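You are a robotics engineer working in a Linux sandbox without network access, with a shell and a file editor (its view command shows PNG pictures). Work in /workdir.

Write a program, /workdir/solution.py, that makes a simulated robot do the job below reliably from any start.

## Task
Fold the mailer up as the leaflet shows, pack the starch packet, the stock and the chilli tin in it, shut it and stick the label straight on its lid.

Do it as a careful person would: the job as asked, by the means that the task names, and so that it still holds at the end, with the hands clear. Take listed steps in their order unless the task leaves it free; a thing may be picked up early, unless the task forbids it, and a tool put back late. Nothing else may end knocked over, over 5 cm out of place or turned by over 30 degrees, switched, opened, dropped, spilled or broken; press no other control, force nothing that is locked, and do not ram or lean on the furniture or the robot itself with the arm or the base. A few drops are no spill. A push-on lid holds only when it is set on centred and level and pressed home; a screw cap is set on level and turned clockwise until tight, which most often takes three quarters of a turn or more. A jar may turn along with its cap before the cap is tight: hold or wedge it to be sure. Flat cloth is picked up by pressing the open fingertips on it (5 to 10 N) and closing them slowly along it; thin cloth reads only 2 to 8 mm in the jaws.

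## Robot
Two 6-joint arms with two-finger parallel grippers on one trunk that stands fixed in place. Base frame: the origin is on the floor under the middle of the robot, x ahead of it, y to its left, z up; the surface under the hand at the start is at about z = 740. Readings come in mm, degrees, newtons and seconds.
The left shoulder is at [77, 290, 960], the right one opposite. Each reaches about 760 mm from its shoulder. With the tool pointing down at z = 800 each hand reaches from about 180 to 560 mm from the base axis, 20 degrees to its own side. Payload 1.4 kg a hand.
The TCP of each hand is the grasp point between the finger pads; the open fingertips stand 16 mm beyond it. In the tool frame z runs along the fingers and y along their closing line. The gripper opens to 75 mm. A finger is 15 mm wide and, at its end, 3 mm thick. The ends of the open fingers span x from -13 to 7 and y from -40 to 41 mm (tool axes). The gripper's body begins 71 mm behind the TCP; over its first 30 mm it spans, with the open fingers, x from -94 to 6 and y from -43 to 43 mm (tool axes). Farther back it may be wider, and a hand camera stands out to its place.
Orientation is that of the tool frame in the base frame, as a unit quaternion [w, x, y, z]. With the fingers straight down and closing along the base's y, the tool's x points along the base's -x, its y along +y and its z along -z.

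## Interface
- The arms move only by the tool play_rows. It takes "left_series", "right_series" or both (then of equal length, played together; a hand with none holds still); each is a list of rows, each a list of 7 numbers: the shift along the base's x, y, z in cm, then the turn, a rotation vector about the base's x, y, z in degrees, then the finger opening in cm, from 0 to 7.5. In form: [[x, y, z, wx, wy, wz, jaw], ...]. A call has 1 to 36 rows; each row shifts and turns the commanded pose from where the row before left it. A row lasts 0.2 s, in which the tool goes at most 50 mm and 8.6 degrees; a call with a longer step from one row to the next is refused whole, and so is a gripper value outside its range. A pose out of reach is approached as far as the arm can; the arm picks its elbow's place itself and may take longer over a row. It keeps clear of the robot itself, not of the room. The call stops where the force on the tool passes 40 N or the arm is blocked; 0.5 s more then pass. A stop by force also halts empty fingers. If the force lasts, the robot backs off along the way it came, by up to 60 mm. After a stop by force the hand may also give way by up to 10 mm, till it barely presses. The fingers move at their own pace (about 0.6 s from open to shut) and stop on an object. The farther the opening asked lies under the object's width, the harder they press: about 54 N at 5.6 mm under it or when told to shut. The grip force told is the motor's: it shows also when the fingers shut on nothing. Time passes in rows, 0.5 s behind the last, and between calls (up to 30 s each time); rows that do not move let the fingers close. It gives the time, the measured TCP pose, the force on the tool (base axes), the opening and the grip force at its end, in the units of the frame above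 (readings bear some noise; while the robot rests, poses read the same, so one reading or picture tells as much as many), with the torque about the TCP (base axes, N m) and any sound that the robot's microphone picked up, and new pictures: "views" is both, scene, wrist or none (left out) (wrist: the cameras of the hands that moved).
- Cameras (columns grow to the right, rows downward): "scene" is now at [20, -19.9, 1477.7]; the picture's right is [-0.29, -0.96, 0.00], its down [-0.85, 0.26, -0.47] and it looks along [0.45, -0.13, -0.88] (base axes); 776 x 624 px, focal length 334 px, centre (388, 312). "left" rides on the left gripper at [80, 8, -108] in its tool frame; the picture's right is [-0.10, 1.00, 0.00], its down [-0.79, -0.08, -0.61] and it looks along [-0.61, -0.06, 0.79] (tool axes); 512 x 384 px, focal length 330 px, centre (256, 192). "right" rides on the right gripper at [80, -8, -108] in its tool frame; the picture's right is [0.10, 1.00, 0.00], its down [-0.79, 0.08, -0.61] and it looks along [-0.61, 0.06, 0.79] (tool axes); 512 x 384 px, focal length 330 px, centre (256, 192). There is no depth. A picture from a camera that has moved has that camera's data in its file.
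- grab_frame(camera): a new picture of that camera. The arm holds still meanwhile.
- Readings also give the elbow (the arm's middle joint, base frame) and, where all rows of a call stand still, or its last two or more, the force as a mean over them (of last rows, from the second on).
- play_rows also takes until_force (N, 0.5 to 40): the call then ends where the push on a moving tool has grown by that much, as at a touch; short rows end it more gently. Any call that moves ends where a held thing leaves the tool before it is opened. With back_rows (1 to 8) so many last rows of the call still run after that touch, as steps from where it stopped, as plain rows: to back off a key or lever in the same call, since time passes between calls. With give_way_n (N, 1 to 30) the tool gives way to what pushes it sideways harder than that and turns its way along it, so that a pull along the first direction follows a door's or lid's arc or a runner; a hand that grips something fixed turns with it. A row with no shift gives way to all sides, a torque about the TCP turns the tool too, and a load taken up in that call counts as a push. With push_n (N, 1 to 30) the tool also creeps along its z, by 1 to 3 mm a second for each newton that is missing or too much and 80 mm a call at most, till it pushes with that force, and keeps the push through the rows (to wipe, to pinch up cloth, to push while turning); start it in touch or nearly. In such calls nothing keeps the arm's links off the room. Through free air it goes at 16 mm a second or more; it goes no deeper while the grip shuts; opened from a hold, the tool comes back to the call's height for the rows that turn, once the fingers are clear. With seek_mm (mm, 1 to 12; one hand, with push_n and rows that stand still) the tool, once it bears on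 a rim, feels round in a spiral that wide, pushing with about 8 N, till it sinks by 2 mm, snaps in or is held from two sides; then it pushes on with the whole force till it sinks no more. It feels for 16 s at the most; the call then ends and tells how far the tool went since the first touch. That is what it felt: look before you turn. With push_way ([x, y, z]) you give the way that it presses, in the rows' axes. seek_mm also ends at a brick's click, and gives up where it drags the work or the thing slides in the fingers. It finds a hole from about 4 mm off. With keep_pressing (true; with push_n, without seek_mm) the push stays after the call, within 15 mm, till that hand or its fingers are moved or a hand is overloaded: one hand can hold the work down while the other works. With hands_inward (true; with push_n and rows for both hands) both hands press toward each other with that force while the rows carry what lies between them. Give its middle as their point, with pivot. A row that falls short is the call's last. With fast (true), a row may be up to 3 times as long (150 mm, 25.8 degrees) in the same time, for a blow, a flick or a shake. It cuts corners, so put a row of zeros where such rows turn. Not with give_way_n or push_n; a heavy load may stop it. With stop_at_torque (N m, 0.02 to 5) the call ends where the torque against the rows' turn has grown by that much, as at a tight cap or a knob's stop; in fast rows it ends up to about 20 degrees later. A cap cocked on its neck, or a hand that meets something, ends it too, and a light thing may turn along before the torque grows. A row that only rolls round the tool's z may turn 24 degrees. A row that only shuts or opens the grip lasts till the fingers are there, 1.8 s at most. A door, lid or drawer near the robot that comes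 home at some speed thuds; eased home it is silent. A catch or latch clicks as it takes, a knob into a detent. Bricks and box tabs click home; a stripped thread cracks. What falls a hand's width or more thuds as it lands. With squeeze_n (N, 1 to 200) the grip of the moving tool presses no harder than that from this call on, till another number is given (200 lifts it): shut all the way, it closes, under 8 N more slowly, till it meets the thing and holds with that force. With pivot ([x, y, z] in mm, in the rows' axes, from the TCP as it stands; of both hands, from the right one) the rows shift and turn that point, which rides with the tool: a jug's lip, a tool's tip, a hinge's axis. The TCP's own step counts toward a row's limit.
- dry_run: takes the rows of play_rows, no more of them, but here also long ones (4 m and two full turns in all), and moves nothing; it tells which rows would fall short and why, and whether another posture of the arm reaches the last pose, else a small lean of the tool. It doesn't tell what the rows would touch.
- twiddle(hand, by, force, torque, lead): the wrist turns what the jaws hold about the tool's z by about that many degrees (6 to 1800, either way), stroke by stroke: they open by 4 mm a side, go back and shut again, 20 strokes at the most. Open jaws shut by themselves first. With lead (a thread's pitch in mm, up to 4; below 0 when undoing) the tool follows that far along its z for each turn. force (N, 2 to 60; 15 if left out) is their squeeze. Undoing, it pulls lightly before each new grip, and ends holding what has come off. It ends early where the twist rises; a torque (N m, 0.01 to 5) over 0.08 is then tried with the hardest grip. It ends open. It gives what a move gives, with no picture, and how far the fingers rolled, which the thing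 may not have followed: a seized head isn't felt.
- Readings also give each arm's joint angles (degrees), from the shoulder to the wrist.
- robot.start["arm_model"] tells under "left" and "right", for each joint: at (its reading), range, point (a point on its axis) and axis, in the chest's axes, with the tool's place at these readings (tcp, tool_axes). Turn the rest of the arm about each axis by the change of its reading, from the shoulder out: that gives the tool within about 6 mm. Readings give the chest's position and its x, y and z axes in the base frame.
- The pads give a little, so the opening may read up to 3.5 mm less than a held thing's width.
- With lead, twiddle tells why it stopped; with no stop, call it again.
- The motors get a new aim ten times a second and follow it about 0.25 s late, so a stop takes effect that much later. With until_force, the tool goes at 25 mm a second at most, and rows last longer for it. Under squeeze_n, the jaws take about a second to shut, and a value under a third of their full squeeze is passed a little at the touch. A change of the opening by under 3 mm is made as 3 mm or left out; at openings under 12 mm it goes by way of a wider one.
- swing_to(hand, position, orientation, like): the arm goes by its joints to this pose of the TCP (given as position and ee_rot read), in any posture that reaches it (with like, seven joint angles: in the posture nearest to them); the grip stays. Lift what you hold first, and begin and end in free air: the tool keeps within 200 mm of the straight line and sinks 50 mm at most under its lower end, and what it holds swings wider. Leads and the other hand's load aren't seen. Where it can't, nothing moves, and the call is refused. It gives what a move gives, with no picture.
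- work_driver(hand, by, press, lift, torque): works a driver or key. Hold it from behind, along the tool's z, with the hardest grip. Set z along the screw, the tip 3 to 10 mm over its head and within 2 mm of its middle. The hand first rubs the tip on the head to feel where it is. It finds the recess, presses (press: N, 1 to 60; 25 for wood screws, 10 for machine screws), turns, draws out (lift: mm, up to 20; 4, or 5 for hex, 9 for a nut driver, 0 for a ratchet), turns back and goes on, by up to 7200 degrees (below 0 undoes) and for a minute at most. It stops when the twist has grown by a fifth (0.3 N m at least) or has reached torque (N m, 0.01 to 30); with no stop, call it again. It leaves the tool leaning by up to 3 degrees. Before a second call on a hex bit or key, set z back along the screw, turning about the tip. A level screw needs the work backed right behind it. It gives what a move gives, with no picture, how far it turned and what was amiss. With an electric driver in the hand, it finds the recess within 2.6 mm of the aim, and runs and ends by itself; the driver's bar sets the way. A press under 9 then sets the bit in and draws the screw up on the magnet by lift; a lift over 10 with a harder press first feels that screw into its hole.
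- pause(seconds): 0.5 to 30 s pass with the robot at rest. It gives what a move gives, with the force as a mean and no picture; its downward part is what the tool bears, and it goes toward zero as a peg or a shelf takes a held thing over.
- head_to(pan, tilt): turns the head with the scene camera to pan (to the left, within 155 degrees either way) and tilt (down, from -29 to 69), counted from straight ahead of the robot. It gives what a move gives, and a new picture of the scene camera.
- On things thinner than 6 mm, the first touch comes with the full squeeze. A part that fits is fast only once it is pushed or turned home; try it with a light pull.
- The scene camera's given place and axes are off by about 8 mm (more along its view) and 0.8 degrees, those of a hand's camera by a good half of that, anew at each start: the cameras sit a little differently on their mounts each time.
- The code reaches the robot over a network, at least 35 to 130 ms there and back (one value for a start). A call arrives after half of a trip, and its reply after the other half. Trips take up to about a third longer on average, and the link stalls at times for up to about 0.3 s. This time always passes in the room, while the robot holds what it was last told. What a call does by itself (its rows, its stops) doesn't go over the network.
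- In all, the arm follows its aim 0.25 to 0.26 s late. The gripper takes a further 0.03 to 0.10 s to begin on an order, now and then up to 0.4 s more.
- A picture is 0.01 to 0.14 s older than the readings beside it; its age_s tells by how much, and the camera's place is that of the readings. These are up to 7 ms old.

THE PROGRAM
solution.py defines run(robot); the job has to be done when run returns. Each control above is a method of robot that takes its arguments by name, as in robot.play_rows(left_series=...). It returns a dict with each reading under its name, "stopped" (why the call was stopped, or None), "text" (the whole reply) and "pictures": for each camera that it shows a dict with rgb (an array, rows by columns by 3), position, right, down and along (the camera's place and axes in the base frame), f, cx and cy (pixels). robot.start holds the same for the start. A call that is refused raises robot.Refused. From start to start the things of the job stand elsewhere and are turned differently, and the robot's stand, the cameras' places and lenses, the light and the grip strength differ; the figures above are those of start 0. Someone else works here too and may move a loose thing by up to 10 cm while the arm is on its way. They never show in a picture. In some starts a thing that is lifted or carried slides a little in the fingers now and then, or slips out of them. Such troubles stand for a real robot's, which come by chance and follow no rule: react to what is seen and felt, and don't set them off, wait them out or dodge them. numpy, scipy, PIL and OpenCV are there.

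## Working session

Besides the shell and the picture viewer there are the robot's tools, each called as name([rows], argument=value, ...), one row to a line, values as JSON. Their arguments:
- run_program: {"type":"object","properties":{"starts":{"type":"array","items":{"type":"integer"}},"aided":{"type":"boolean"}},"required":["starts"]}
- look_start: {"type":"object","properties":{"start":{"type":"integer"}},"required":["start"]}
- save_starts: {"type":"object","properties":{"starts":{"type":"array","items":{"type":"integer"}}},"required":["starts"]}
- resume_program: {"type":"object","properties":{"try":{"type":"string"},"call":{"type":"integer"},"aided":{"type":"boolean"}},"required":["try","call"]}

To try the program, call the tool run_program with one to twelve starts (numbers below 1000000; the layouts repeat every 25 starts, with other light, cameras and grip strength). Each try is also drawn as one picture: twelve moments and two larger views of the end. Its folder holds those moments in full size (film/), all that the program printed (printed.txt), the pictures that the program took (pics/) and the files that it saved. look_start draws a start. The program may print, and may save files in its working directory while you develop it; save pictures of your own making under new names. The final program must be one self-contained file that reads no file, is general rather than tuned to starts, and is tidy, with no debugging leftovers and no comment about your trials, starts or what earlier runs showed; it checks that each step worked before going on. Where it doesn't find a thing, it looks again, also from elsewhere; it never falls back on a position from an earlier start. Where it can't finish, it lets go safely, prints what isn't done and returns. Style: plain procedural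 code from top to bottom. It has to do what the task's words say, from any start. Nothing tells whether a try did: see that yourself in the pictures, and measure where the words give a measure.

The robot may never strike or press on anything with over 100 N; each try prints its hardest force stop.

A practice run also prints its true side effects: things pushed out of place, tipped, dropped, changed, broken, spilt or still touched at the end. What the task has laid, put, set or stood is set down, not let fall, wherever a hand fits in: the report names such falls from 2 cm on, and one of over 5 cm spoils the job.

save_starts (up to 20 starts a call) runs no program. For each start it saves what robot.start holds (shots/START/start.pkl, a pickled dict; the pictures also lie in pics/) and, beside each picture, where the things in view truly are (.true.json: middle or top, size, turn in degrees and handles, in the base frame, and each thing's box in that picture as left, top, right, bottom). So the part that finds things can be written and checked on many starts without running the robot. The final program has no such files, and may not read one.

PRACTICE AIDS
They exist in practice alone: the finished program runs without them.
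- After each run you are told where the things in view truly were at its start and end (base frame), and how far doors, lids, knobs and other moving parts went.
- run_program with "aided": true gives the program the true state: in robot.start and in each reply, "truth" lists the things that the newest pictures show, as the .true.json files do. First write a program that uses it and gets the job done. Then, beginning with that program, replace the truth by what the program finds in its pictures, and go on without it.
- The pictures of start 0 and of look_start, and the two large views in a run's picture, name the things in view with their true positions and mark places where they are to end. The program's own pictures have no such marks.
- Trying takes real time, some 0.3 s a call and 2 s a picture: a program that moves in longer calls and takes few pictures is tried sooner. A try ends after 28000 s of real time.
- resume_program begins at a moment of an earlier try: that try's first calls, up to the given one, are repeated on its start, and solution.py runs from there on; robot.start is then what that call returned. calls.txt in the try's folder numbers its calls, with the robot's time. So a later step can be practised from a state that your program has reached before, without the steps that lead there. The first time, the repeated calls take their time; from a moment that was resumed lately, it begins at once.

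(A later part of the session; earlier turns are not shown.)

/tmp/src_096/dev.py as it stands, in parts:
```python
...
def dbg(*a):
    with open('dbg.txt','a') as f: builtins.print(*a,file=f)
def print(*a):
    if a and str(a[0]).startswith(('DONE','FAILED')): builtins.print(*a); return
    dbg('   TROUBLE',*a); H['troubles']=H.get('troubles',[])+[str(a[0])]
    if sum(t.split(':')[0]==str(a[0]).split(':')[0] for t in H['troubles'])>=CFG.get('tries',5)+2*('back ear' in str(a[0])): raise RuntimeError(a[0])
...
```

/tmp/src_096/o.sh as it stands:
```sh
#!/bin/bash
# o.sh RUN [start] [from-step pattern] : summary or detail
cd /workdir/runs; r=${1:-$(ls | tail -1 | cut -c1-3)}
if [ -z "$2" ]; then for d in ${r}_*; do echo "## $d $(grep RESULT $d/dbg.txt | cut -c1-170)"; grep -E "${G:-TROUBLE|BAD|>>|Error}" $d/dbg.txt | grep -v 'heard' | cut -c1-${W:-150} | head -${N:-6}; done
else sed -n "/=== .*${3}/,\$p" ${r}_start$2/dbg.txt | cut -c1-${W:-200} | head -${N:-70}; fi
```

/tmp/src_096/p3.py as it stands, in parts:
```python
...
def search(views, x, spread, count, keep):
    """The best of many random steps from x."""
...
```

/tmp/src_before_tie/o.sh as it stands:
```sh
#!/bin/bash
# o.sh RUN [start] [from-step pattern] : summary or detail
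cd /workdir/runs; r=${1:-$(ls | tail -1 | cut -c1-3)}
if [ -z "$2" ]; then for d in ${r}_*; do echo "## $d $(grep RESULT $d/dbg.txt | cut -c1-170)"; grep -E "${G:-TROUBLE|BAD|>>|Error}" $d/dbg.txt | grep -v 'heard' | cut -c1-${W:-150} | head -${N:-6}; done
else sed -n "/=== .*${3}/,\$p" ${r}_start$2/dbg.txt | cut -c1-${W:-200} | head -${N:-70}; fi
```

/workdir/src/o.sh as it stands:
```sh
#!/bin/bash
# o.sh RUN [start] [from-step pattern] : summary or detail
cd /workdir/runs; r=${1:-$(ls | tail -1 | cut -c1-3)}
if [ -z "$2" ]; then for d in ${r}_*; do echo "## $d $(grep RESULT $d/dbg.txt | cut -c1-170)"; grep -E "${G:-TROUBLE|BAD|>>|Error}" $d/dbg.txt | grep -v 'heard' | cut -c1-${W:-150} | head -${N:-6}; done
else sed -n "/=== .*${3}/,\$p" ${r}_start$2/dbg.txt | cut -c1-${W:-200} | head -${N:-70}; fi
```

```bash
cd /workdir; N=75 W=190 src/o.sh 100 412 "right side wall" | sed -E 's/ (sta|sto|chi)\[[^]]*\]//g'; cat src/p6.py
```

```text
=== fold the right side wall: call 178 t=509.7
#179 hold_side_wall/hold_wall:1076 L[-7 107 113]e[2 1 3]F[-1 1 0]w43 M[-1 3 0]
#180 hold_side_wall/hold_wall:1077 L[-10 112 43]e[-1 2 1]F[-2 1 1]w8.8/49 R[-46 -214 179]e[0 -1 -1]F[-2 0 0]w50 M[-1 0 0] LO=90 LI=90.0
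#181 hold_wall/hold:740 L[-12 112 40]e[-3 2 -2]F[0 -1 16]w8.8/50 M[0 0 0]
#182 fold_side_wall/carry:816 L[-9 113 43]e[1 0 1]F[0 0 4]w8.8/50 R[-40 -253 179]e[0 -1 -1]F[-3 0 -1]w50 M[-7 39 0] LT=90.2
#183 fold_side_wall/hold:740 L[-12 113 40]e[-1 0 -2]F[2 -2 14]w8.8/50 M[0 -3 -1]
#184 fold_side_wall/look:658 R[-48 -210 180]e[0 2 0]F[-4 -2 -2]w50 M[0 -3 -1]
   see q=0.60 at [409.  60.  -1.] err[-1.4 -1.5 -0.4]  1.0s
#185 roll_side_wall/lift_side_panel:1105 L[-10 120 36]e[0 3 1]F[1 0 10]w8.8/49 R[-47 -227 180]e[0 2 0]F[-3 -1 0]w50 M[0 18 0]t31 LO=90 RO=3
#186 roll_side_wall/lift_side_panel:1106 R[19 -321 122]e[1 -2 0]F[0 1 2]w64 M[0 18 0]t31
#187 roll_side_wall/lift_side_panel:1108 R[19 -236 122]e[0 0 2]F[0 -2 2]w64 M[0 18 0]t31 RO=9
#188 roll_side_wall/lift_side_panel:1110 L[-12 112 39]e[-3 0 -3]F[0 1 15]w8.8/50 R[14 -189 70]e[0 0 0]F[0 -2 1]w64 M[1 2 1]t1 LO=90 RO=56 RT=4 RI=3
#189 fold_side_wall/roll_side_wall:1142 R[13 -127 71]e[-2 1 -3]F[-1 -4 1]w64 M[1 2 1]t1 RFE=90 RO=90 RT=8
#190 fold_side_wall/roll_side_wall:1144 R[13 -140 75]e[3 -21 5]F[-6 -10 15]w60 M[4 7 2] RBE=92 RT=11
   TROUBLE fold the right side wall: a hand is held back
#191 recover/withdraw:787 R[-19 -146 125]e[3 1 2]F[3 1 0]w61 M[4 7 2] RO=88 RT=4
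#192 recover/withdraw:789 R[-21 -148 156]e[2 -1 0]F[0 -1 -3]w61 M[4 7 2] RT=1
#193 recover/hold_on:746 L[-12 111 40]e[-2 4 -2]F[-1 1 12]w8.8/50 M[4 7 2]
#194 recover/look:658 R[-62 -220 180]e[1 0 0]F[-3 -1 -1]w49 M[4 7 2] LT=90.7
   VISION BAD q=0.58 at [413.  67.   1.] err[-0.3 -0.4 -0.2] RI+94 2.2s
#195 fold_side_wall/roll_side_wall:1134 R[20 -182 89]e[1 -2 1]F[0 1 3]w72 M[0 0 0] RBE=89 RO=33 RI=-0
#196 fold_side_wall/roll_side_wall:1135 R[11 -84 58]e[-8 7 -6]F[-4 -3 1]w65 M[0 0 0] RO=36
#197 fold_side_wall/roll_side_wall:1147 R[10 -108 18]e[-9 -16 -9]F[-1 -2 2]w51 M[0 0 0] RO=28
   TROUBLE fold the right side wall: a hand is held back
#198 recover/withdraw:787 R[-24 -103 66]e[-1 2 -1]F[3 2 -1]w51 M[0 0 0] RO=36
#199 recover/withdraw:789 R[-22 -102 156]e[1 3 1]F[0 -1 0]w51 M[0 0 0]
#200 recover/hold_on:746 L[-12 111 40]e[-2 4 -2]F[-1 1 12]w8.8/50 M[0 0 0]
#201 recover/look:658 R[-50 -213 181]e[2 2 1]F[-5 -2 -2]w51 M[0 0 0]
   see q=0.57 at [412.  67.   1.] err[-0.9 -0.3 -0.2] RI+10 2.0s
#202 fold_side_wall/roll_side_wall:1140 R[16 -289 96]e[-2 -1 -3]F[1 0 2]w40 M[1 0 0] BW=90
#203 fold_side_wall/roll_side_wall:1141 L[-10 111 43]e[4 3 1]F[1 0 0]w8.8/49 R[43 -246 92]e[29 -64 20]F[0 -1 0]w46 M[5 -1 0]t1
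   STOPPED stopped in row 10 (right hand): the force on the tool passed its limit at 40 N (the readings are from after the stop); the commanded pose is now the measured one
   TROUBLE fold the right side wall: stopped in row 10 (right hand): the force on the tool passed its limit at 40 N (the readings are from after the stop); the commanded pose is now the meas
#204 recover/withdraw:787 R[0 -288 105]e[-2 -3 -7]F[3 0 -2]w46 M[5 -1 0]t1
#205 recover/withdraw:789 R[0 -287 157]e[-3 -1 -7]F[0 0 -3]w46 M[5 -1 0]t1
#206 recover/hold_on:746 L[-13 109 40]e[1 1 -2]F[2 2 14]w8.8/50 M[4 -1 0]
#207 recover/look:658 R[-57 -215 172]e[-3 -2 -8]F[-6 -3 -2]w49 M[3 -2 0]
   see q=0.63 at [414.  66.   1.] err[-1.3 -0.2 -0.4] RI+11 2.3s
#208 fold_side_wall/roll_side_wall:1140 R[18 -287 100]e[1 0 1]F[0 1 2]w39 M[1 0 0]
#209 fold_side_wall/roll_side_wall:1141 L[-10 111 43]e[7 1 1]F[0 0 1]w8.8/50 R[39 -251 90]e[26 -70 17]F[0 1 0]w43 M[5 -1 0]t1
   STOPPED stopped in row 9 (right hand): the force on the tool passed its limit at 40 N (the readings are from after the stop); the commanded pose is now the measured one
   TROUBLE fold the right side wall: stopped in row 9 (right hand): the force on the tool passed its limit at 40 N (the readings are from after the stop); the commanded pose is now the measu
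#210 recover/withdraw:787 R[-4 -293 104]e[-3 -2 -7]F[2 0 -2]w43 M[5 -1 0]t1
#211 recover/withdraw:789 R[-4 -293 159]e[-3 -2 -5]F[-2 2 -1]w43 M[5 -1 0]t1
#212 recover/hold_on:746 L[-13 111 40]e[2 0 -2]F[2 1 12]w8.8/50 R[4 -292 159]e[-3 -2 -5]F[0 1 -1]w43 M[2 -2 -1]
#213 recover/look:658 R[-54 -214 174]e[-4 -1 -6]F[-6 -2 -2]w49 M[2 -2 -1]
   see q=0.66 at [415.  63.   1.] err[-1.7 -0.3  0.1] RI+11 2.0s
#214 fold_side_wall/roll_side_wall:1140 R[22 -289 98]e[3 -1 -1]F[0 0 2]w40 M[2 0 0]
#215 fold_side_wall/roll_side_wall:1141 L[-10 111 43]e[8 -1 1]F[0 0 1]w8.8/50 R[38 -249 91]e[23 -68 19]F[0 0 0]w43 M[5 -1 0]t1
   STOPPED stopped in row 9 (right hand): the force on the tool passed its limit at 40 N (the readings are from after the stop); the commanded pose is now the measured one
   TROUBLE fold the right side wall: stopped in row 9 (right hand): the force on the tool passed its limit at 40 N (the readings are from after the stop); the commanded pose is now the measu

#216 <module>:74 L[-11 111 43]e[0 0 0]F[0 0 1]w8.8/50 R[38 -251 89]e[0 -1 -3]F[-2 -1 2]w43 M[5 -1 0]
RESULT FAILED fold the right side wall: RuntimeError('fold the right side wall: stopped in row 9 (right hand): the force on the tool passed its limit at 40 N (the readings are from after the


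# ---------------------------------------------------------------- side walls

def side_panels(side):
    return [(name, side) for name in ('outer', 'top', 'inner')]


def hold_back_wall():
    """The right hand stands the back wall upright by its ear; the left one hands it over."""
    if RIGHT in S['holds'] and angle('back') > 70:
        return
    if RIGHT not in S['holds']:
        hold_by_side_panel(RIGHT)
    move({LEFT: rise(LEFT, 170)})
    pinch(LEFT, back_ear_aim(LEFT, angle('back'), 15), 65)
    release(RIGHT)
    tilt_back_wall(LEFT, 54 - angle('back'))
    pinch(RIGHT, back_ear_aim(RIGHT, 54, 6), 65)
    carry(HANDS, roomy_place(420, 0, np.arange(-6, 7, 3), rear=215))
    let_go(LEFT)
    move({LEFT: rise(LEFT, 170) + [park(LEFT)]})
    tilt_back_wall(RIGHT, 43)
    hold(RIGHT, 15)
    look({'back': (90, 4), 'lid': (-1, 2)})
    require(holds_card(RIGHT) and angle('back') > 70, 'the back wall does not come upright')


def lid_frame(lean=None):
    """The mailer's frame, turned about the lid's crease by as much as the lid leans forward from upright."""
    (origin, axes), (c, s) = mailer_frame(), cos_sin(angle('back'))
    R = axes @ spin(1, 90 - angle('back') - angle('lid') if lean is None else -lean)
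    return origin + axes @ [61.5 + 73 * c, 0, 1.5 + 73 * s] - R @ [61.5, 0, 74.5], R


def ease_lid():
    """Pushes the lid back a little, so that the inner walls pass its wings."""
    def aim(u, force=0):
        return pose(LEFT, [u, -5, 238], tool(0, 66, -20), 0, 0, [force, 0, 0], lid_frame(0))

    move({LEFT: [pose(LEFT, [-20, 150, 238], tool(0, 45), 0), aim(20)]}, free=True)
    move({LEFT: [aim(55), aim(80, 2), aim(128, 2), aim(128, 2), aim(70)]}, 10)
    move({LEFT: [aim(20), pose(LEFT, [-20, 150, 238], tool(0, 45), 0)]})
    look({'lid': (-11, 6), 'back': (90, 2)}, shift=8)


def hold_wall(side, point, R, thickness):
    """Pinches an upright wall from above."""
    def aim(z, jaw):
        return pose(side, [*point, z], R, jaw)

    move({side: rise(side, 170) + [aim(170, 44), aim(110, 44)]}, free=True)
    move({side: [aim(42, 44)] + [aim(42, 0)] * 4}, 15, squeeze_n=200)
    require(0.4 * thickness < opening(side) < thickness + 7, 'the fingers missed a wall')
    hold(side, 12)


def hold_side_wall(side):
    hold_wall(side, [-10, 109.5], tool(0, 22), 9)


def fork(side, v, z, lean, jaw, push=NO_PUSH):
    """Open jaws leaning in from the side, the inner fingertip at (v, z)."""
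    return pose(side, [20, v, z], spin(0, -lean) @ tool(0, 36), jaw, -1, push)


def side_wall_aim(side, tilt, outer, inner, lean, jaw, force, r=52, gap=2):
    """The fork behind the inner wall; inner is that wall's angle to the base, and the box is tilted on its far edge."""
    point = np.array([0, 226, 1.5]) + spin(0, outer) @ [0, 73, 0] + spin(0, min(inner, outer + 85)) @ [0, 7, 0] + spin(0, inner) @ [0, r, -gap]
    _, v, z = spin(0, tilt) @ point
    return fork(side, v - 113, z, lean, jaw, force * spin(0, inner + tilt)[:, 2])


def lift_side_panel(side):
    """The holding hand tilts the box, and the other gets under the side panel and bends it up."""
    held = S['holds'][-side]

    def tilted(tilt):
        return swung(held, [0, -side * 113, 0], [side * tilt * 1.05, 0, 0], 15 - tilt / 4)

    move({-side: [tilted(tilt) for tilt in (0, 10, 20, 30)]}, 8)
    move({side: rise(side, 170) + [fork(side, 290, 210, 40, 64), fork(side, 285, 150, 60, 64)]}, free=True)
    stages = np.array([(30, 0, 0, 60, 64, 0, 40, 30), (30, 8, 14, 60, 64, 0.5, 36, 2), (15, 30, 46, 58, 64, 1, 33, 2), (0, 55, 73, 55, 64, 1, 30, 2)])
    move({side: [side_wall_aim(side, *stages[0])]}, 15)
    stages = np.concatenate([np.linspace(a, b, 7)[1:] for a, b in zip(stages, stages[1:])])
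    move({side: [side_wall_aim(side, *stage) for stage in stages], -side: [tilted(stage[0]) for stage in stages]}, 20, rest=1)


def crease_left_side():
    """Bends the left side up beforehand, since the back wall's ear is too pliant to tilt the box by."""
    if LEFT not in S['holds']:
        hold_by_side_panel(LEFT)
    release(RIGHT)
    hold_wall(RIGHT, [-65, 70], tool(-90, 4), 2)
    release(LEFT)
    lift_side_panel(LEFT)
    move({LEFT: [side_wall_aim(LEFT, 0, *stage) for stage in ((72, 92, 55, 64, 1.5, 24), (83, 105, 55, 64, 3.5, 22))]}, 8, rest=1)
    move({LEFT: [side_wall_aim(LEFT, 0, *stage) for stage in ((62, 76, 55, 50, 0, 28), (44, 55, 55, 36, 0, 36, 14))] + [fork(LEFT, 270, 115, 50, 36), fork(LEFT, 265, 180, 30, 50)]}, 14)
    look({('outer', LEFT): (42, 8), ('top', LEFT): (5, 4), ('inner', LEFT): (5, 5), ('outer', RIGHT): (14, 5)}, {('outer', LEFT): (5, 10)}, shift=10)
    require(angle(('outer', LEFT)) > 28, 'the left side does not stay up')


def roll_side_wall(side):
    """Rolls the side panel up, over and down inside; one that has sprung back part of the way is taken from above."""
    def aims(*stages):
        return [side_wall_aim(side, 0, *stage) for stage in stages]

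    outer, bend = angle(('outer', side)), angle(('top', side)) + angle(('inner', side))
    if outer > 35 and bend > 70:
        move({side: rise(side, 170) + [fork(side, 150, 170, 36, 72), fork(side, 150, 110, 36, 72)]}, free=True)
        move({side: [fork(side, 140, 96, 36, 72), fork(side, 90, 96, 36, 72), fork(side, 62, 96, 36, 72, [0, -2, 0]), fork(side, 60, 72, 15, 64, [0, -2, -2])]}, 6)
    else:
        if outer < 28:
            lift_side_panel(side)
        else:
            move({side: rise(side, 170) + [fork(side, 275, 180, 30, 40), fork(side, 275, 115, 52, 40)]}, free=True)
            move({side: aims((outer, outer + bend, 55, 40, 0, 36, 18), (outer, outer + bend, 55, 46, 0, 34), (58, max(outer + bend, 74), 55, 64, 0.5, 30))}, 12)
        move({side: aims((72, 92, 55, 64, 1.5, 24), (88, 112, 55, 64, 4, 20))}, 8)
        keep_up(side)
        move({side: aims((90, 135, 50, 64, 6, 18), (90, 160, 36, 62, 6, 18), (90, 180, 14, 60, 5.5, 24))}, 6)
        keep_up(side)
        move({side: aims((90, 200, 0, 56, 4, 40))}, 4)
    move({side: aims((90, 220, 0, 52, 3, 52), (90, 232, 0, 50, 2, 62))}, 4)
    keep_up(side)


def latch_side_wall(side):
    """The palm flattens the wall's top, the jaws bring the tabs over their slots, and as they ease the palm presses them home."""
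    def aim(jaw, down, z=13):
        return pose(side, [26, 110 - max(0, jaw - 17) * 0.45, z], tool(0, 40), jaw, 0, [down / 12, -1.5 * (jaw > 17), -down])

    S['clicks'] = 0
    for gap in (9, 9.1, 8.6, 9.2, 8.3, 9):
        try:
            move({side: [aim(50, 0, 22), aim(50, 0)]}, 5)
            move({side: [aim(50, 25)] * 3 + [aim(jaw, 24) for jaw in (44, 38, 34, 34)]}, 12, contact=PALM)
            move({side: [aim(28, 0, 20)] + [aim(0, 0, 20)] * 5 + [aim(0, 23)]}, 15, contact=PALM, squeeze_n=200)
            for squeeze in (10, 6, 3):
                if not S['clicks']:
                    move({side: [aim(0, 24)] * 3}, contact=PALM, squeeze_n=squeeze)
            if not S['clicks']:
                move({side: [aim(0, 0, 20)] + [aim(14, 0, 20)] * 3 + [aim(gap, 0, 20)] * 4 + [aim(gap, 25)] * 4}, 12, contact=PALM, squeeze_n=200)
            move({side: [aim(15, 24)] * 4 + [aim(16, 0, 16)]}, 20, contact=PALM)
        except Trouble:
            hold_on()
        if S['clicks']:
            S['locked'].add(side)
            break
    let_go(side, 40, 70)


def fold_side_wall(side):
    outer, top, inner = side_panels(side)
    if side not in S['locked']:
        if side == LEFT:
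            if angle(outer) < 28:
                crease_left_side()
            hold_back_wall()
            if angle('lid') > -5:
                ease_lid()
        elif LEFT not in S['holds']:
            hold_side_wall(LEFT)
            carry([LEFT], roomy_place(410, 65, [0], rear=90, left=125))  # leaves the right forearm room beside the table
            hold(LEFT, 12)
            look()
        roll_side_wall(side)
        latch_side_wall(side)
        move({side: rise(side, 170)})
    look({outer: (90, 3), top: (90, 3), inner: (90, 3), ('front ear', side): (90, 1), ('outer', -side): (10, 8) if side == LEFT else (90, 2)},
         {outer: (55, 20), top: (45, 20), inner: (65, 20)})
    if angle(outer) < 80:
        S['locked'].discard(side)
    require(side in S['locked'], 'a side wall does not lock')
    if LEFT in S['holds']:
        carry([LEFT], roomy_place(368, -25, [0], rear=80, left=225, right=185))
    release(-side)
    look({'back': (88, 10), 'front': (89, 4)})
    require(angle('back') > 80, 'the back wall falls back')
```

View /workdir/runs/100_start412/film.png

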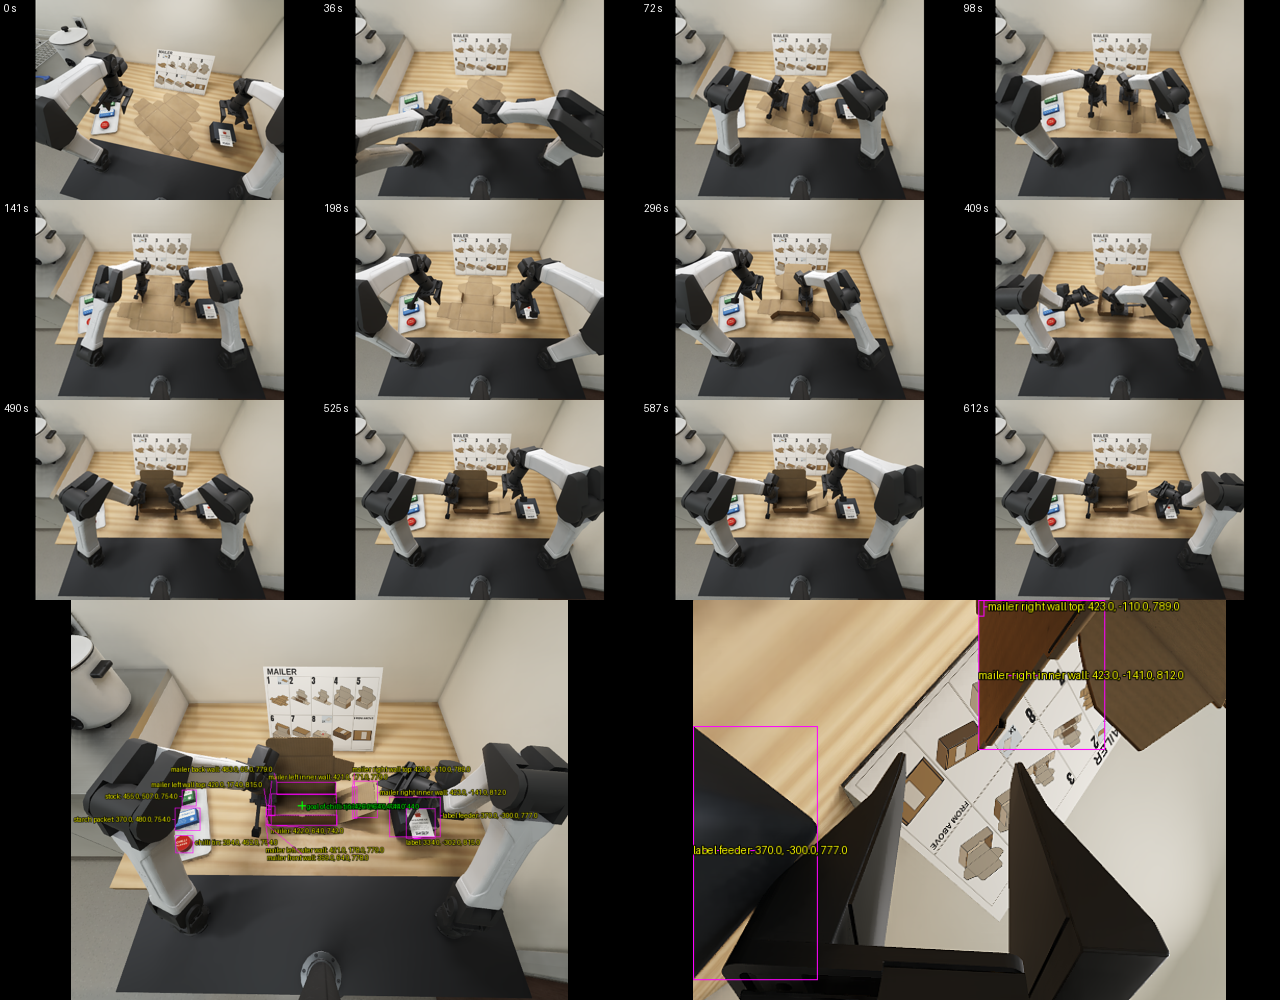

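```bash
cd /workdir; grep -o -E "(LID|BW|RW)=-?[0-9]+" runs/100_start412/dbg.txt | tail -8 | tr '\n' ' '; echo; N=22 W=170 src/o.sh 100 416 "left side wall" | tail -1 >/dev/null; grep -B6 -A12 "left side wall: a hand is held back" runs/100_start416/dbg.txt | cut -c1-170; python3 src/m.py 100_start412 184,194,201 lrs 3 0.8
```

```text
BW=92 BW=46 BW=36 BW=34 BW=52 BW=92 LID=-8 BW=90 
#155 fold_side_wall/roll_side_wall:1140 L[18 290 98]e[-2 0 -1]F[0 0 2]w40 M[-2 -2 0]
#156 fold_side_wall/roll_side_wall:1141 L[21 186 73]e[1 1 1]F[-1 0 -3]w64 M[-2 -2 0] LO=63
#157 fold_side_wall/roll_side_wall:1142 L[24 130 75]e[3 2 1]F[0 5 3]w64 M[-2 -2 0] LO=85 LT=15 LI=14 LW=-3
#158 fold_side_wall/roll_side_wall:1144 L[24 120 74]e[3 6 4]F[-4 4 9]w61 M[-2 -2 0] LO=88 LT=69.4
#159 fold_side_wall/roll_side_wall:1146 L[23 116 79]e[3 18 16]F[-7 7 15]w58 M[-1 -2 0] LT=79.0
#160 fold_side_wall/roll_side_wall:1147 L[19 113 77]e[23 17 50]F[-9 7 24]w50 R[31 -110 29]e[-4 -9 -9]F[1 -2 13]w2.2 M[11 -4 -7] LO=88 LT=76.0 LI=18 RBE=84 RO=11
   TROUBLE fold the left side wall: a hand is held back
#161 recover/withdraw:787 L[-19 104 123]e[2 0 2]F[3 -2 -1]w51 M[11 -4 -7] LO=89 LT=76.6
#162 recover/withdraw:789 L[-19 106 158]e[2 1 1]F[2 -2 -1]w51 M[11 -4 -7] LT=49
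#163 recover/hold_on:746 R[31 -110 29]e[-4 -9 -9]F[1 -2 12]w2.2 M[11 -4 -7]
#164 recover/look:658 L[-87 211 180]e[1 2 0]F[-4 1 -2]w51 M[11 -4 -7]
   see q=0.74 at [433. -38.  -8.] err[1.1 2.  0.6] LT-5 LI+9 4.1s
#165 fold_side_wall/roll_side_wall:1134 L[19 181 89]e[1 0 1]F[0 0 2]w72 M[-1 -2 -1] LO=49
#166 fold_side_wall/roll_side_wall:1135 L[17 86 64]e[-3 -7 0]F[-2 1 2]w65 M[-1 -2 -1] LO=89 LT=72.0 LI=27
#167 fold_side_wall/roll_side_wall:1147 L[19 99 27]e[-1 5 -1]F[-1 0 2]w49 M[-1 -2 -1] LT=73.7 LI=74.1
#168 fold_side_wall/latch_side_wall:1159 L[26 91 20]e[0 -7 7]F[-2 3 6]w49 M[-1 -2 -1] LT=74.2 LI=72.2
#169 fold_side_wall/latch_side_wall:1160 L[25 101 15]e[-1 -3 2]F[-3 -1 26]w34 M[-1 -2 -1] LT=96.9 LI=61.0
#170 fold_side_wall/latch_side_wall:1161 L[22 114 11]e[-3 2 -2]F[-3 0 28]w8.5/44 M[-1 -2 -1] LO=90 LT=69.6 LI=110.4
#171 fold_side_wall/latch_side_wall:1164 L[21 115 9]e[-4 2 -4]F[-3 1 28]w9.2/13 M[-1 -2 -1] LT=82.1 LI=98.2
```

View /workdir/pics/m.png

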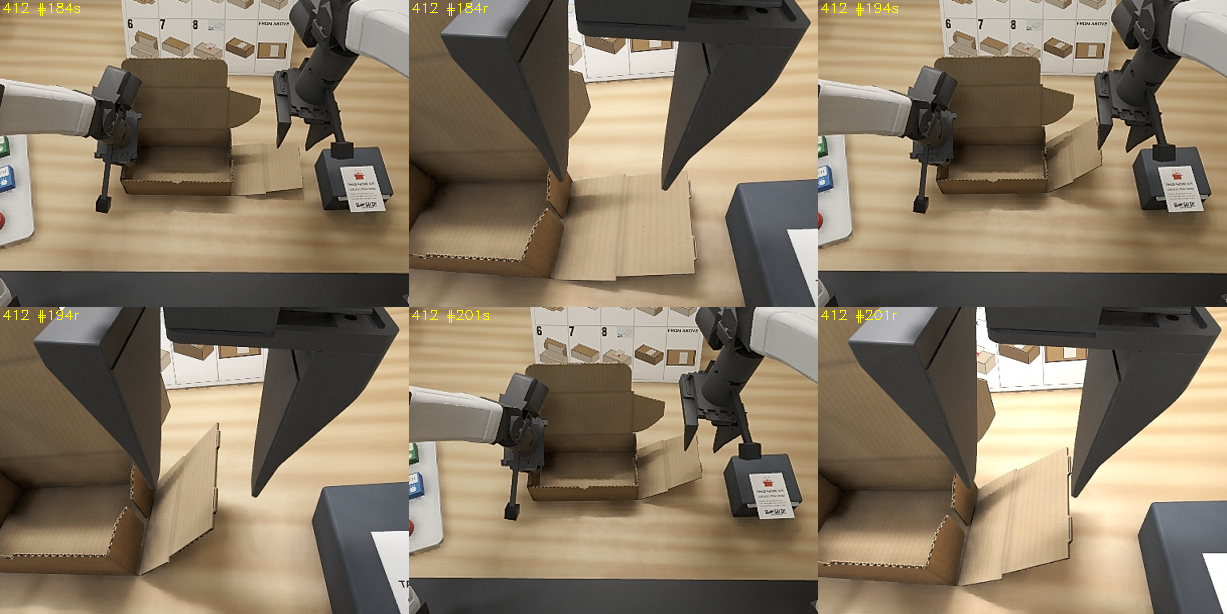

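```bash
cd /workdir; cat > /tmp/rl.py <<'E'
import sys,glob,re
for d in sorted(sum((glob.glob(f'/workdir/runs/{r}_*') for r in sys.argv[2:]),[])):
    L=open(d+'/dbg.txt').read().split('=== ')
    for sec in L:
        if not sec.startswith(f'fold the {sys.argv[1]} side wall'): continue
        h=sys.argv[1][0].upper(); ls=[l for l in sec.splitlines() if 'fold_side_wall/roll_side_wall' in l]
        ls=ls[2:5] if h=='L' else ls[:3]
        out=[]
        for l in ls:
            m=re.search(h+r'\[([^]]*)\]e(\[[^]]*\])F(\[[^]]*\])',l); 
            out.append(f"{m.group(2):11}{m.group(3):11}"+re.search(r'M\[[^]]*\]',l).group().ljust(10)+' '.join(re.findall(h+r'[TI]=-?\d+',l)).replace(h,'').ljust(11))
        print(d[-12:-9],d[-3:],'|'.join(out))
E
python3 /tmp/rl.py right 095 096 100; echo; python3 /tmp/rl.py left 095 096 100
```

```text
095 200 [-1 1 0]   [-1 -5 2]  M[-4 0 0] T=13 I=10  |[-1 -5 -5] [-2 -1 3]  M[-4 0 0] T=92       |[1 -9 -2]  [-1 -2 4]  M[-4 0 0] T=99 I=17  
095 201 [0 3 1]    [-2 -5 3]  M[-3 2 1] T=13 I=10  |[0 -4 -7]  [2 -1 3]   M[-3 2 1] T=95       |[1 -8 -2]  [-2 -2 4]  M[-3 2 1] T=99 I=19  
095 202 [0 0 -1]   [-1 -5 3]  M[-1 1 0] T=13 I=9   |[-6 -2 -8] [-3 -2 4]  M[-1 1 0] T=98 I=13  |[-4 -3 -5] [-1 -2 2]  M[-1 1 0] I=24       
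095 203 [-3 1 0]   [-2 -4 3]  M[-1 0 1] T=10 I=7   |[-4 -5 -8] [0 -2 4]   M[-1 0 1] T=98 I=11  |[-2 -7 -4] [-2 -2 4]  M[-1 0 1] I=24       
095 204 [-6 0 -1]  [-2 -4 4]  M[0 0 1]  T=8        |[-1 -12 -3][0 -2 5]   M[2 1 2]  T=98 I=6   |[2 -10 1]  [-2 -3 5]  M[2 1 2]  T=99 I=20  
095 205 [-2 1 0]   [-2 -2 4]  M[0 1 0]  T=13 I=10  |[-9 -2 -8] [-3 -2 2]  M[0 2 0]  T=97       |[-6 -7 -6] [-2 -2 3]  M[0 2 0]  I=25       
095 206 [0 1 -1]   [-2 -4 4]  M[-1 2 0] T=12 I=8   |[-4 -3 -9] [-1 0 3]   M[-1 2 0] T=99       |[-3 -7 -5] [-4 -3 5]  M[-1 2 0] T=99 I=23  
095 207 [0 1 -1]   [0 -4 2]   M[-1 1 1] T=13 I=9   |[-1 -6 -7] [1 -1 5]   M[-1 1 1] T=98       |[-3 -5 -8] [-1 -2 3]  M[-1 1 1] T=99 I=24  
095 208 [-2 0 -2]  [-1 -5 2]  M[-1 3 1] T=11 I=7   |[-9 -1 -9] [-4 -4 6]  M[-1 3 1] T=93 I=18  |[-5 -3 -7] [-4 -3 3]  M[-1 3 1] T=90 I=35  
095 209 [-2 3 1]   [-1 -4 4]  M[-1 1 1] T=11 I=8   |[-6 0 -9]  [-2 -1 4]  M[-1 1 1] T=99       |[-4 -4 -5] [-2 -1 4]  M[-1 1 1] T=99 I=22  
095 210 [-2 2 1]   [0 -4 1]   M[-2 2 2] T=11 I=8   |[-4 -3 -7] [-1 0 4]   M[-2 2 2] T=98       |[-3 -7 -2] [-1 -2 3]  M[-2 2 2] T=98 I=21  
095 211 [0 1 1]    [-2 -4 2]  M[-1 0 1] T=11 I=8   |[0 -5 -6]  [-2 -4 4]  M[-1 0 1] T=99       |[1 -9 -1]  [-3 -4 4]  M[-1 0 1] T=99 I=19  
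096 212 [-3 2 1]   [-1 -4 1]  M[0 3 1]  T=10 I=7   |[-3 -3 -8] [-2 -1 4]  M[0 3 1]  T=97 I=10  |[-1 -6 -3] [-2 -3 4]  M[0 3 1]  I=22       
096 213 [-3 2 0]   [-2 -4 2]  M[0 2 0]  T=11 I=8   |[-5 -4 -9] [-1 -2 4]  M[0 2 0]  T=98       |[-2 -8 -4] [-2 -2 3]  M[0 2 0]  T=98 I=21  
096 214 [-2 1 -1]  [-2 -4 2]  M[1 1 1]  T=12 I=9   |[-4 -3 -9] [-1 -1 2]  M[1 1 1]  T=97       |[-2 -6 -6] [-2 -2 4]  M[1 1 1]  T=98 I=23  
096 215 [-2 2 -2]  [-1 -4 3]  M[1 3 0]  T=10 I=7   |[-7 0 -10] [-2 -3 4]  M[1 3 0]  T=99 I=10  |[-4 -5 -6] [-2 -1 3]  M[1 3 0]  T=99 I=23  
096 216 [-3 0 -2]  [-2 -3 3]  M[0 1 1]  T=10 I=6   |[-4 -1 -7] [0 -1 2]   M[2 1 2]  T=99 I=10  |[-3 -6 -3] [-2 -2 4]  M[2 1 2]  T=99 I=24  
096 217 [2 4 1]    [-1 -4 2]  M[-2 0 1] T=13 I=10  |[0 -2 -6]  [0 -2 3]   M[-2 0 1] T=93       |[1 -8 -2]  [-4 -3 5]  M[-2 0 1] T=99 I=20  
096 218 [2 2 1]    [-2 -4 1]  M[-1 -1 0]T=13 I=9   |[-5 -1 -10][-2 -1 4]  M[-1 -1 0]T=99       |[-3 -6 -5] [-1 -2 3]  M[-1 -1 0]T=99 I=22  
096 219 [0 0 0]    [-2 -4 2]  M[-1 -2 0]T=10 I=8   |[-2 -8 -6] [-1 -2 4]  M[-1 -2 0]T=93       |[-2 -9 -1] [-3 -3 4]  M[-1 -2 0]T=99 I=15  
096 220 [0 0 -2]   [0 -4 0]   M[1 1 1]  T=10 I=7   |[-7 -2 -8] [-3 -1 4]  M[1 1 1]  T=94 I=15  |[-3 -6 -9] [-2 -2 2]  M[1 1 1]  T=98 I=29  
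096 221 [-3 2 -1]  [-1 -4 3]  M[0 2 0]  T=11 I=8   |[-7 0 -10] [-3 -1 3]  M[0 2 0]  T=99 I=10  |[-4 -5 -6] [-2 -2 4]  M[0 2 0]  T=99 I=22  
096 222 [1 2 2]    [-2 -4 4]  M[2 0 1]  T=12 I=8   |[0 -5 -5]  [-2 -2 6]  M[2 0 1]  T=99       |[2 -8 1]   [-1 -4 4]  M[2 0 1]  T=99 I=19  
096 223 [-4 0 -3]  [0 -4 3]   M[-1 2 0] T=11 I=8   |[-8 -1 -11][-2 -2 4]  M[-1 2 0] T=98 I=14  |[-6 -1 -8] [-2 -2 2]  M[-1 2 0] I=25       
100 401 [0 1 0]    [-2 -4 2]  M[-2 3 1] T=12 I=8   |[0 -5 -7]  [0 -2 4]   M[-2 3 1] T=98       |[2 -8 -2]  [-2 -3 5]  M[-2 3 1] I=20       
100 402 [-1 0 0]   [-2 -5 4]  M[0 0 0]  T=11 I=8   |[-6 1 -9]  [-2 0 4]   M[0 0 0]  T=98 I=12  |[-2 -4 -6] [-2 -1 3]  M[0 0 0]  I=24       
100 404 [-2 1 -1]  [-1 -3 3]  M[0 0 1]  T=10 I=6   |[-5 -5 -7] [-2 -3 5]  M[0 0 1]  T=99 I=9   |[-3 -7 -4] [-3 -3 4]  M[0 0 1]  T=99 I=23  
100 408 [-1 -1 -1] [-2 -4 3]  M[0 2 0]  T=10 I=7   |[-1 -4 -7] [-1 -2 4]  M[0 2 0]  T=98 I=10  |[-1 -7 -4] [-1 -2 4]  M[0 2 0]  I=24       
100 410 [1 1 0]    [-1 -3 3]  M[-2 2 1] T=11 I=8   |[-6 -1 -9] [-2 -2 5]  M[-2 2 1] T=98 I=12  |[-2 -4 -6] [-1 -2 3]  M[-2 2 1] I=25       
100 412 [-2 1 -3]  [-1 -4 1]  M[1 2 1]  T=8        |[3 -21 5]  [-6 -10 15]M[4 7 2]  T=11       |[1 -2 1]   [0 1 3]    M[0 0 0]  I=-0       
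100 414 [-3 0 -1]  [-2 -5 4]  M[-1 1 1] T=12 I=9   |[-8 -2 -10][-1 -1 2]  M[-1 1 1] T=98       |[-5 -7 -6] [-2 -1 3]  M[-1 1 1] T=99 I=22  
100 416 [-2 0 0]   [-2 -5 4]  M[0 0 0]  T=11 I=8   |[-6 1 -8]  [1 0 2]    M[0 0 0]  T=99       |[-4 -4 -6] [-2 -3 4]  M[0 0 0]  T=99 I=22  
100 424 [-3 1 -1]  [-1 -4 2]  M[-1 0 0] T=9 I=6    |[-5 0 -7]  [-2 -2 3]  M[-1 0 0] T=99 I=9   |[-3 -4 -3] [-2 -2 4]  M[-1 0 0] T=99 I=22  

095 200 [3 3 1]    [-2 7 2]   M[-4 -1 0]T=18 I=14  |[3 5 1]    [-4 6 9]   M[-4 -1 0]T=42 I=58  |[3 4 -1]   [-3 2 3]   M[-4 -1 0]T=46 I=75  
095 201 [-2 2 0]   [2 5 1]    M[-2 -1 -1]T=16 I=14  |[-2 4 2]   [-4 4 8]   M[-2 -1 -1]T=40 I=57  |[0 2 -2]   [0 0 4]    M[-2 -1 -1]T=50 I=71  
095 202 [1 0 1]    [-2 4 3]   M[-2 -1 -1]T=17 I=14  |[1 4 2]    [-3 4 8]   M[-2 -1 -1]T=67 I=22  |[1 8 -3]   [-1 2 3]   M[-2 -1 -1]T=77 I=45  
095 203 [-2 3 1]   [1 5 3]    M[-3 -1 0]T=16 I=14  |[0 7 2]    [-2 3 6]   M[-3 -1 0]T=40 I=54  |[3 8 2]    [0 2 3]    M[-3 -1 0]T=47 I=70  
095 204 [4 4 -1]   [-2 6 2]   M[-1 0 0] T=23 I=14  |[6 6 2]    [-2 4 7]   M[-1 0 0] T=43 I=58  |[3 1 -4]   [-2 2 3]   M[-1 0 0] T=48 I=72  
095 205 [1 0 1]    [-1 6 2]   M[-1 0 -1]T=16 I=14  |[0 5 3]    [-3 5 9]   M[-1 0 -1]T=70       |[0 16 15]  [-6 7 11]  M[-1 0 -1]T=79       
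095 206 [-1 4 -4]  [0 6 3]    M[-4 -1 0]T=18 I=14  |[1 8 1]    [-5 5 8]   M[-3 -1 0]T=60 I=32  |[4 8 -1]   [-1 0 5]   M[-3 -1 0]T=65 I=56  
095 207 [0 1 2]    [-2 4 3]   M[-4 -2 -1]T=14 I=13  |[0 4 4]    [-3 4 9]   M[-4 -2 -1]T=60 I=25  |[2 8 0]    [-2 2 4]   M[-4 -2 -1]T=75 I=44  
095 208 [-2 1 -1]  [0 5 2]    M[-3 1 0] T=20 I=14  |[-1 5 1]   [-4 2 8]   M[-3 1 0] T=40 I=55  |[3 5 1]    [-2 1 4]   M[-3 1 0] T=44 I=72  
095 209 [0 2 -1]   [-1 5 3]   M[-2 0 0] T=20 I=14  |[1 7 3]    [-2 5 10]  M[-1 -1 0]T=41 I=53  |[3 6 0]    [-4 3 5]   M[-1 -1 0]T=50 I=69  
095 210 [1 4 -3]   [0 4 2]    M[-3 -1 -1]T=16 I=14  |[0 6 0]    [-3 3 8]   M[-3 -1 -1]T=51 I=44  |[1 1 -5]   [0 0 2]    M[-3 -1 -1]T=65 I=55  
095 211 [2 2 0]    [1 5 2]    M[0 -1 0] T=17 I=14  |[2 6 2]    [-3 4 8]   M[0 -1 0] T=45 I=46  |[5 8 2]    [-1 3 4]   M[0 -1 0] T=50 I=68  
096 212 [0 2 0]    [0 6 2]    M[-4 0 0] T=19 I=14  |[1 6 1]    [-1 3 4]   M[-4 0 0] T=51 I=44  |[3 7 0]    [-2 2 3]   M[-4 0 0] T=65 I=51  
096 213 [2 2 -1]   [0 2 2]    M[0 1 1]  T=19 I=12  |[2 8 4]    [-1 3 7]   M[0 1 0]  T=33 I=60  |[5 5 0]    [-4 3 5]   M[0 1 0]  I=85       
096 214 [1 1 3]    [1 4 3]    M[-1 0 0] T=17 I=14  |[2 4 3]    [0 1 4]    M[-1 0 0] T=76       |[3 15 16]  [-7 5 15]  M[-1 0 0] T=79       
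096 215 [0 4 -2]   [-1 5 3]   M[-2 -1 -1]T=17 I=14  |[1 7 3]    [-3 4 9]   M[-2 -1 -1]T=40 I=50  |[4 8 -1]   [-2 3 3]   M[-2 -1 -1]T=56 I=65  
096 216 [3 4 0]    [-3 5 3]   M[-1 -1 0]T=15 I=14  |[3 7 3]    [-4 4 9]   M[-1 -1 0]T=41 I=54  |[6 8 3]    [-3 4 6]   M[-1 -1 0]T=50 I=69  
096 217 [0 3 -2]   [-1 6 4]   M[-2 -3 0]T=15 I=14  |[1 6 3]    [-4 4 8]   M[-2 -3 0]T=36 I=55  |[0 3 -5]   [1 -1 1]   M[-2 -3 0]T=46 I=76  
096 218 [0 2 -1]   [-1 5 3]   M[-1 -3 -1]T=14 I=12  |[1 6 3]    [-6 4 10]  M[-1 -3 -1]T=36 I=52  |[4 8 2]    [-2 3 4]   M[-1 -3 -1]T=50 I=69  
096 219 [-3 4 0]   [0 6 3]    M[-2 -2 -1]T=14 I=13  |[-2 6 4]   [-3 3 7]   M[-2 -2 -1]T=61 I=27  |[4 5 2]    [-2 1 4]   M[-2 -2 -1]T=66 I=52  
096 220 [0 3 0]    [-1 4 2]   M[-1 -2 0]T=17 I=14  |[1 6 3]    [-3 4 7]   M[-1 -2 -1]T=51 I=42  |[4 5 2]    [-1 2 3]   M[-1 -2 -1]T=65 I=52  
096 221 [1 3 2]    [-2 4 3]   M[-3 -1 0]T=15 I=14  |[2 6 5]    [-1 3 7]   M[-3 -1 0]T=67 I=18  |[2 17 15]  [-8 6 16]  M[-3 -1 0]T=76       
096 222 [0 2 -1]   [-1 4 2]   M[-1 -2 -1]T=19 I=14  |[-1 6 -1]  [-6 6 9]   M[-1 -2 -1]T=40 I=60  |[2 7 -1]   [-1 1 3]   M[-1 -2 -1]T=42 I=77  
096 223 [-1 3 1]   [0 5 3]    M[-2 0 0] T=15 I=14  |[0 5 4]    [-1 3 8]   M[-2 -1 0]T=42 I=51  |[-4 0 -5]  [-1 1 2]   M[-2 -1 0]T=60 I=64  
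100 401 [0 4 -2]   [-1 6 5]   M[-3 1 0] T=16 I=14  |[0 6 1]    [-2 5 7]   M[-3 1 0] T=50 I=49  |[-2 1 -5]  [-3 2 4]   M[-3 1 0] T=64 I=57  
100 402 [1 4 0]    [-1 6 3]   M[-2 -1 0]T=15 I=14  |[2 6 3]    [-3 4 7]   M[-2 -1 0]T=52 I=38  |[4 10 0]   [-2 3 5]   M[-2 -1 0]T=65 I=56  
100 404 [2 3 0]    [-2 7 4]   M[-2 -1 0]T=20 I=14  |[2 8 1]    [-4 5 7]   M[-2 -1 0]T=39 I=60  |[5 8 2]    [-1 2 4]   M[-2 -1 0]T=42 I=76  
100 408 [1 1 -1]   [1 5 2]    M[-2 2 0] T=21 I=14  |[1 6 5]    [-4 5 7]   M[-2 2 0] T=36 I=52  |[4 10 3]   [-3 2 6]   M[-2 1 0] T=42 I=73  
100 410 [-1 1 1]   [-1 4 1]   M[-1 -2 0]T=15 I=14  |[-1 3 0]   [-2 1 5]   M[-1 -2 0]T=79       |[-2 15 15] [-6 5 13]  M[-1 -2 0]           
100 412 [0 2 1]    [1 4 3]    M[-2 2 0] T=23 I=15  |[1 7 1]    [-2 3 4]   M[-2 2 0] T=63 I=28  |[1 8 -2]   [-1 1 2]   M[-2 2 0] T=71 I=45  
100 414 [0 -1 2]   [0 5 0]    M[0 0 0]  T=22 I=15  |[1 3 3]    [-1 2 4]   M[0 0 0]  T=71 I=17  |[1 13 14]  [-7 5 14]  M[0 0 0]  T=75       
100 416 [3 2 1]    [0 5 3]    M[-2 -2 0]T=15 I=14  |[3 6 4]    [-4 4 9]   M[-2 -2 0]T=69       |[3 18 16]  [-7 7 15]  M[-1 -2 0]T=79       
100 424 [0 2 -1]   [0 6 3]    M[-2 -2 0]T=18 I=14  |[0 6 2]    [-3 5 7]   M[-1 -2 0]T=40 I=56  |[3 6 0]    [-1 2 4]   M[-1 -2 0]T=45 I=74  
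```

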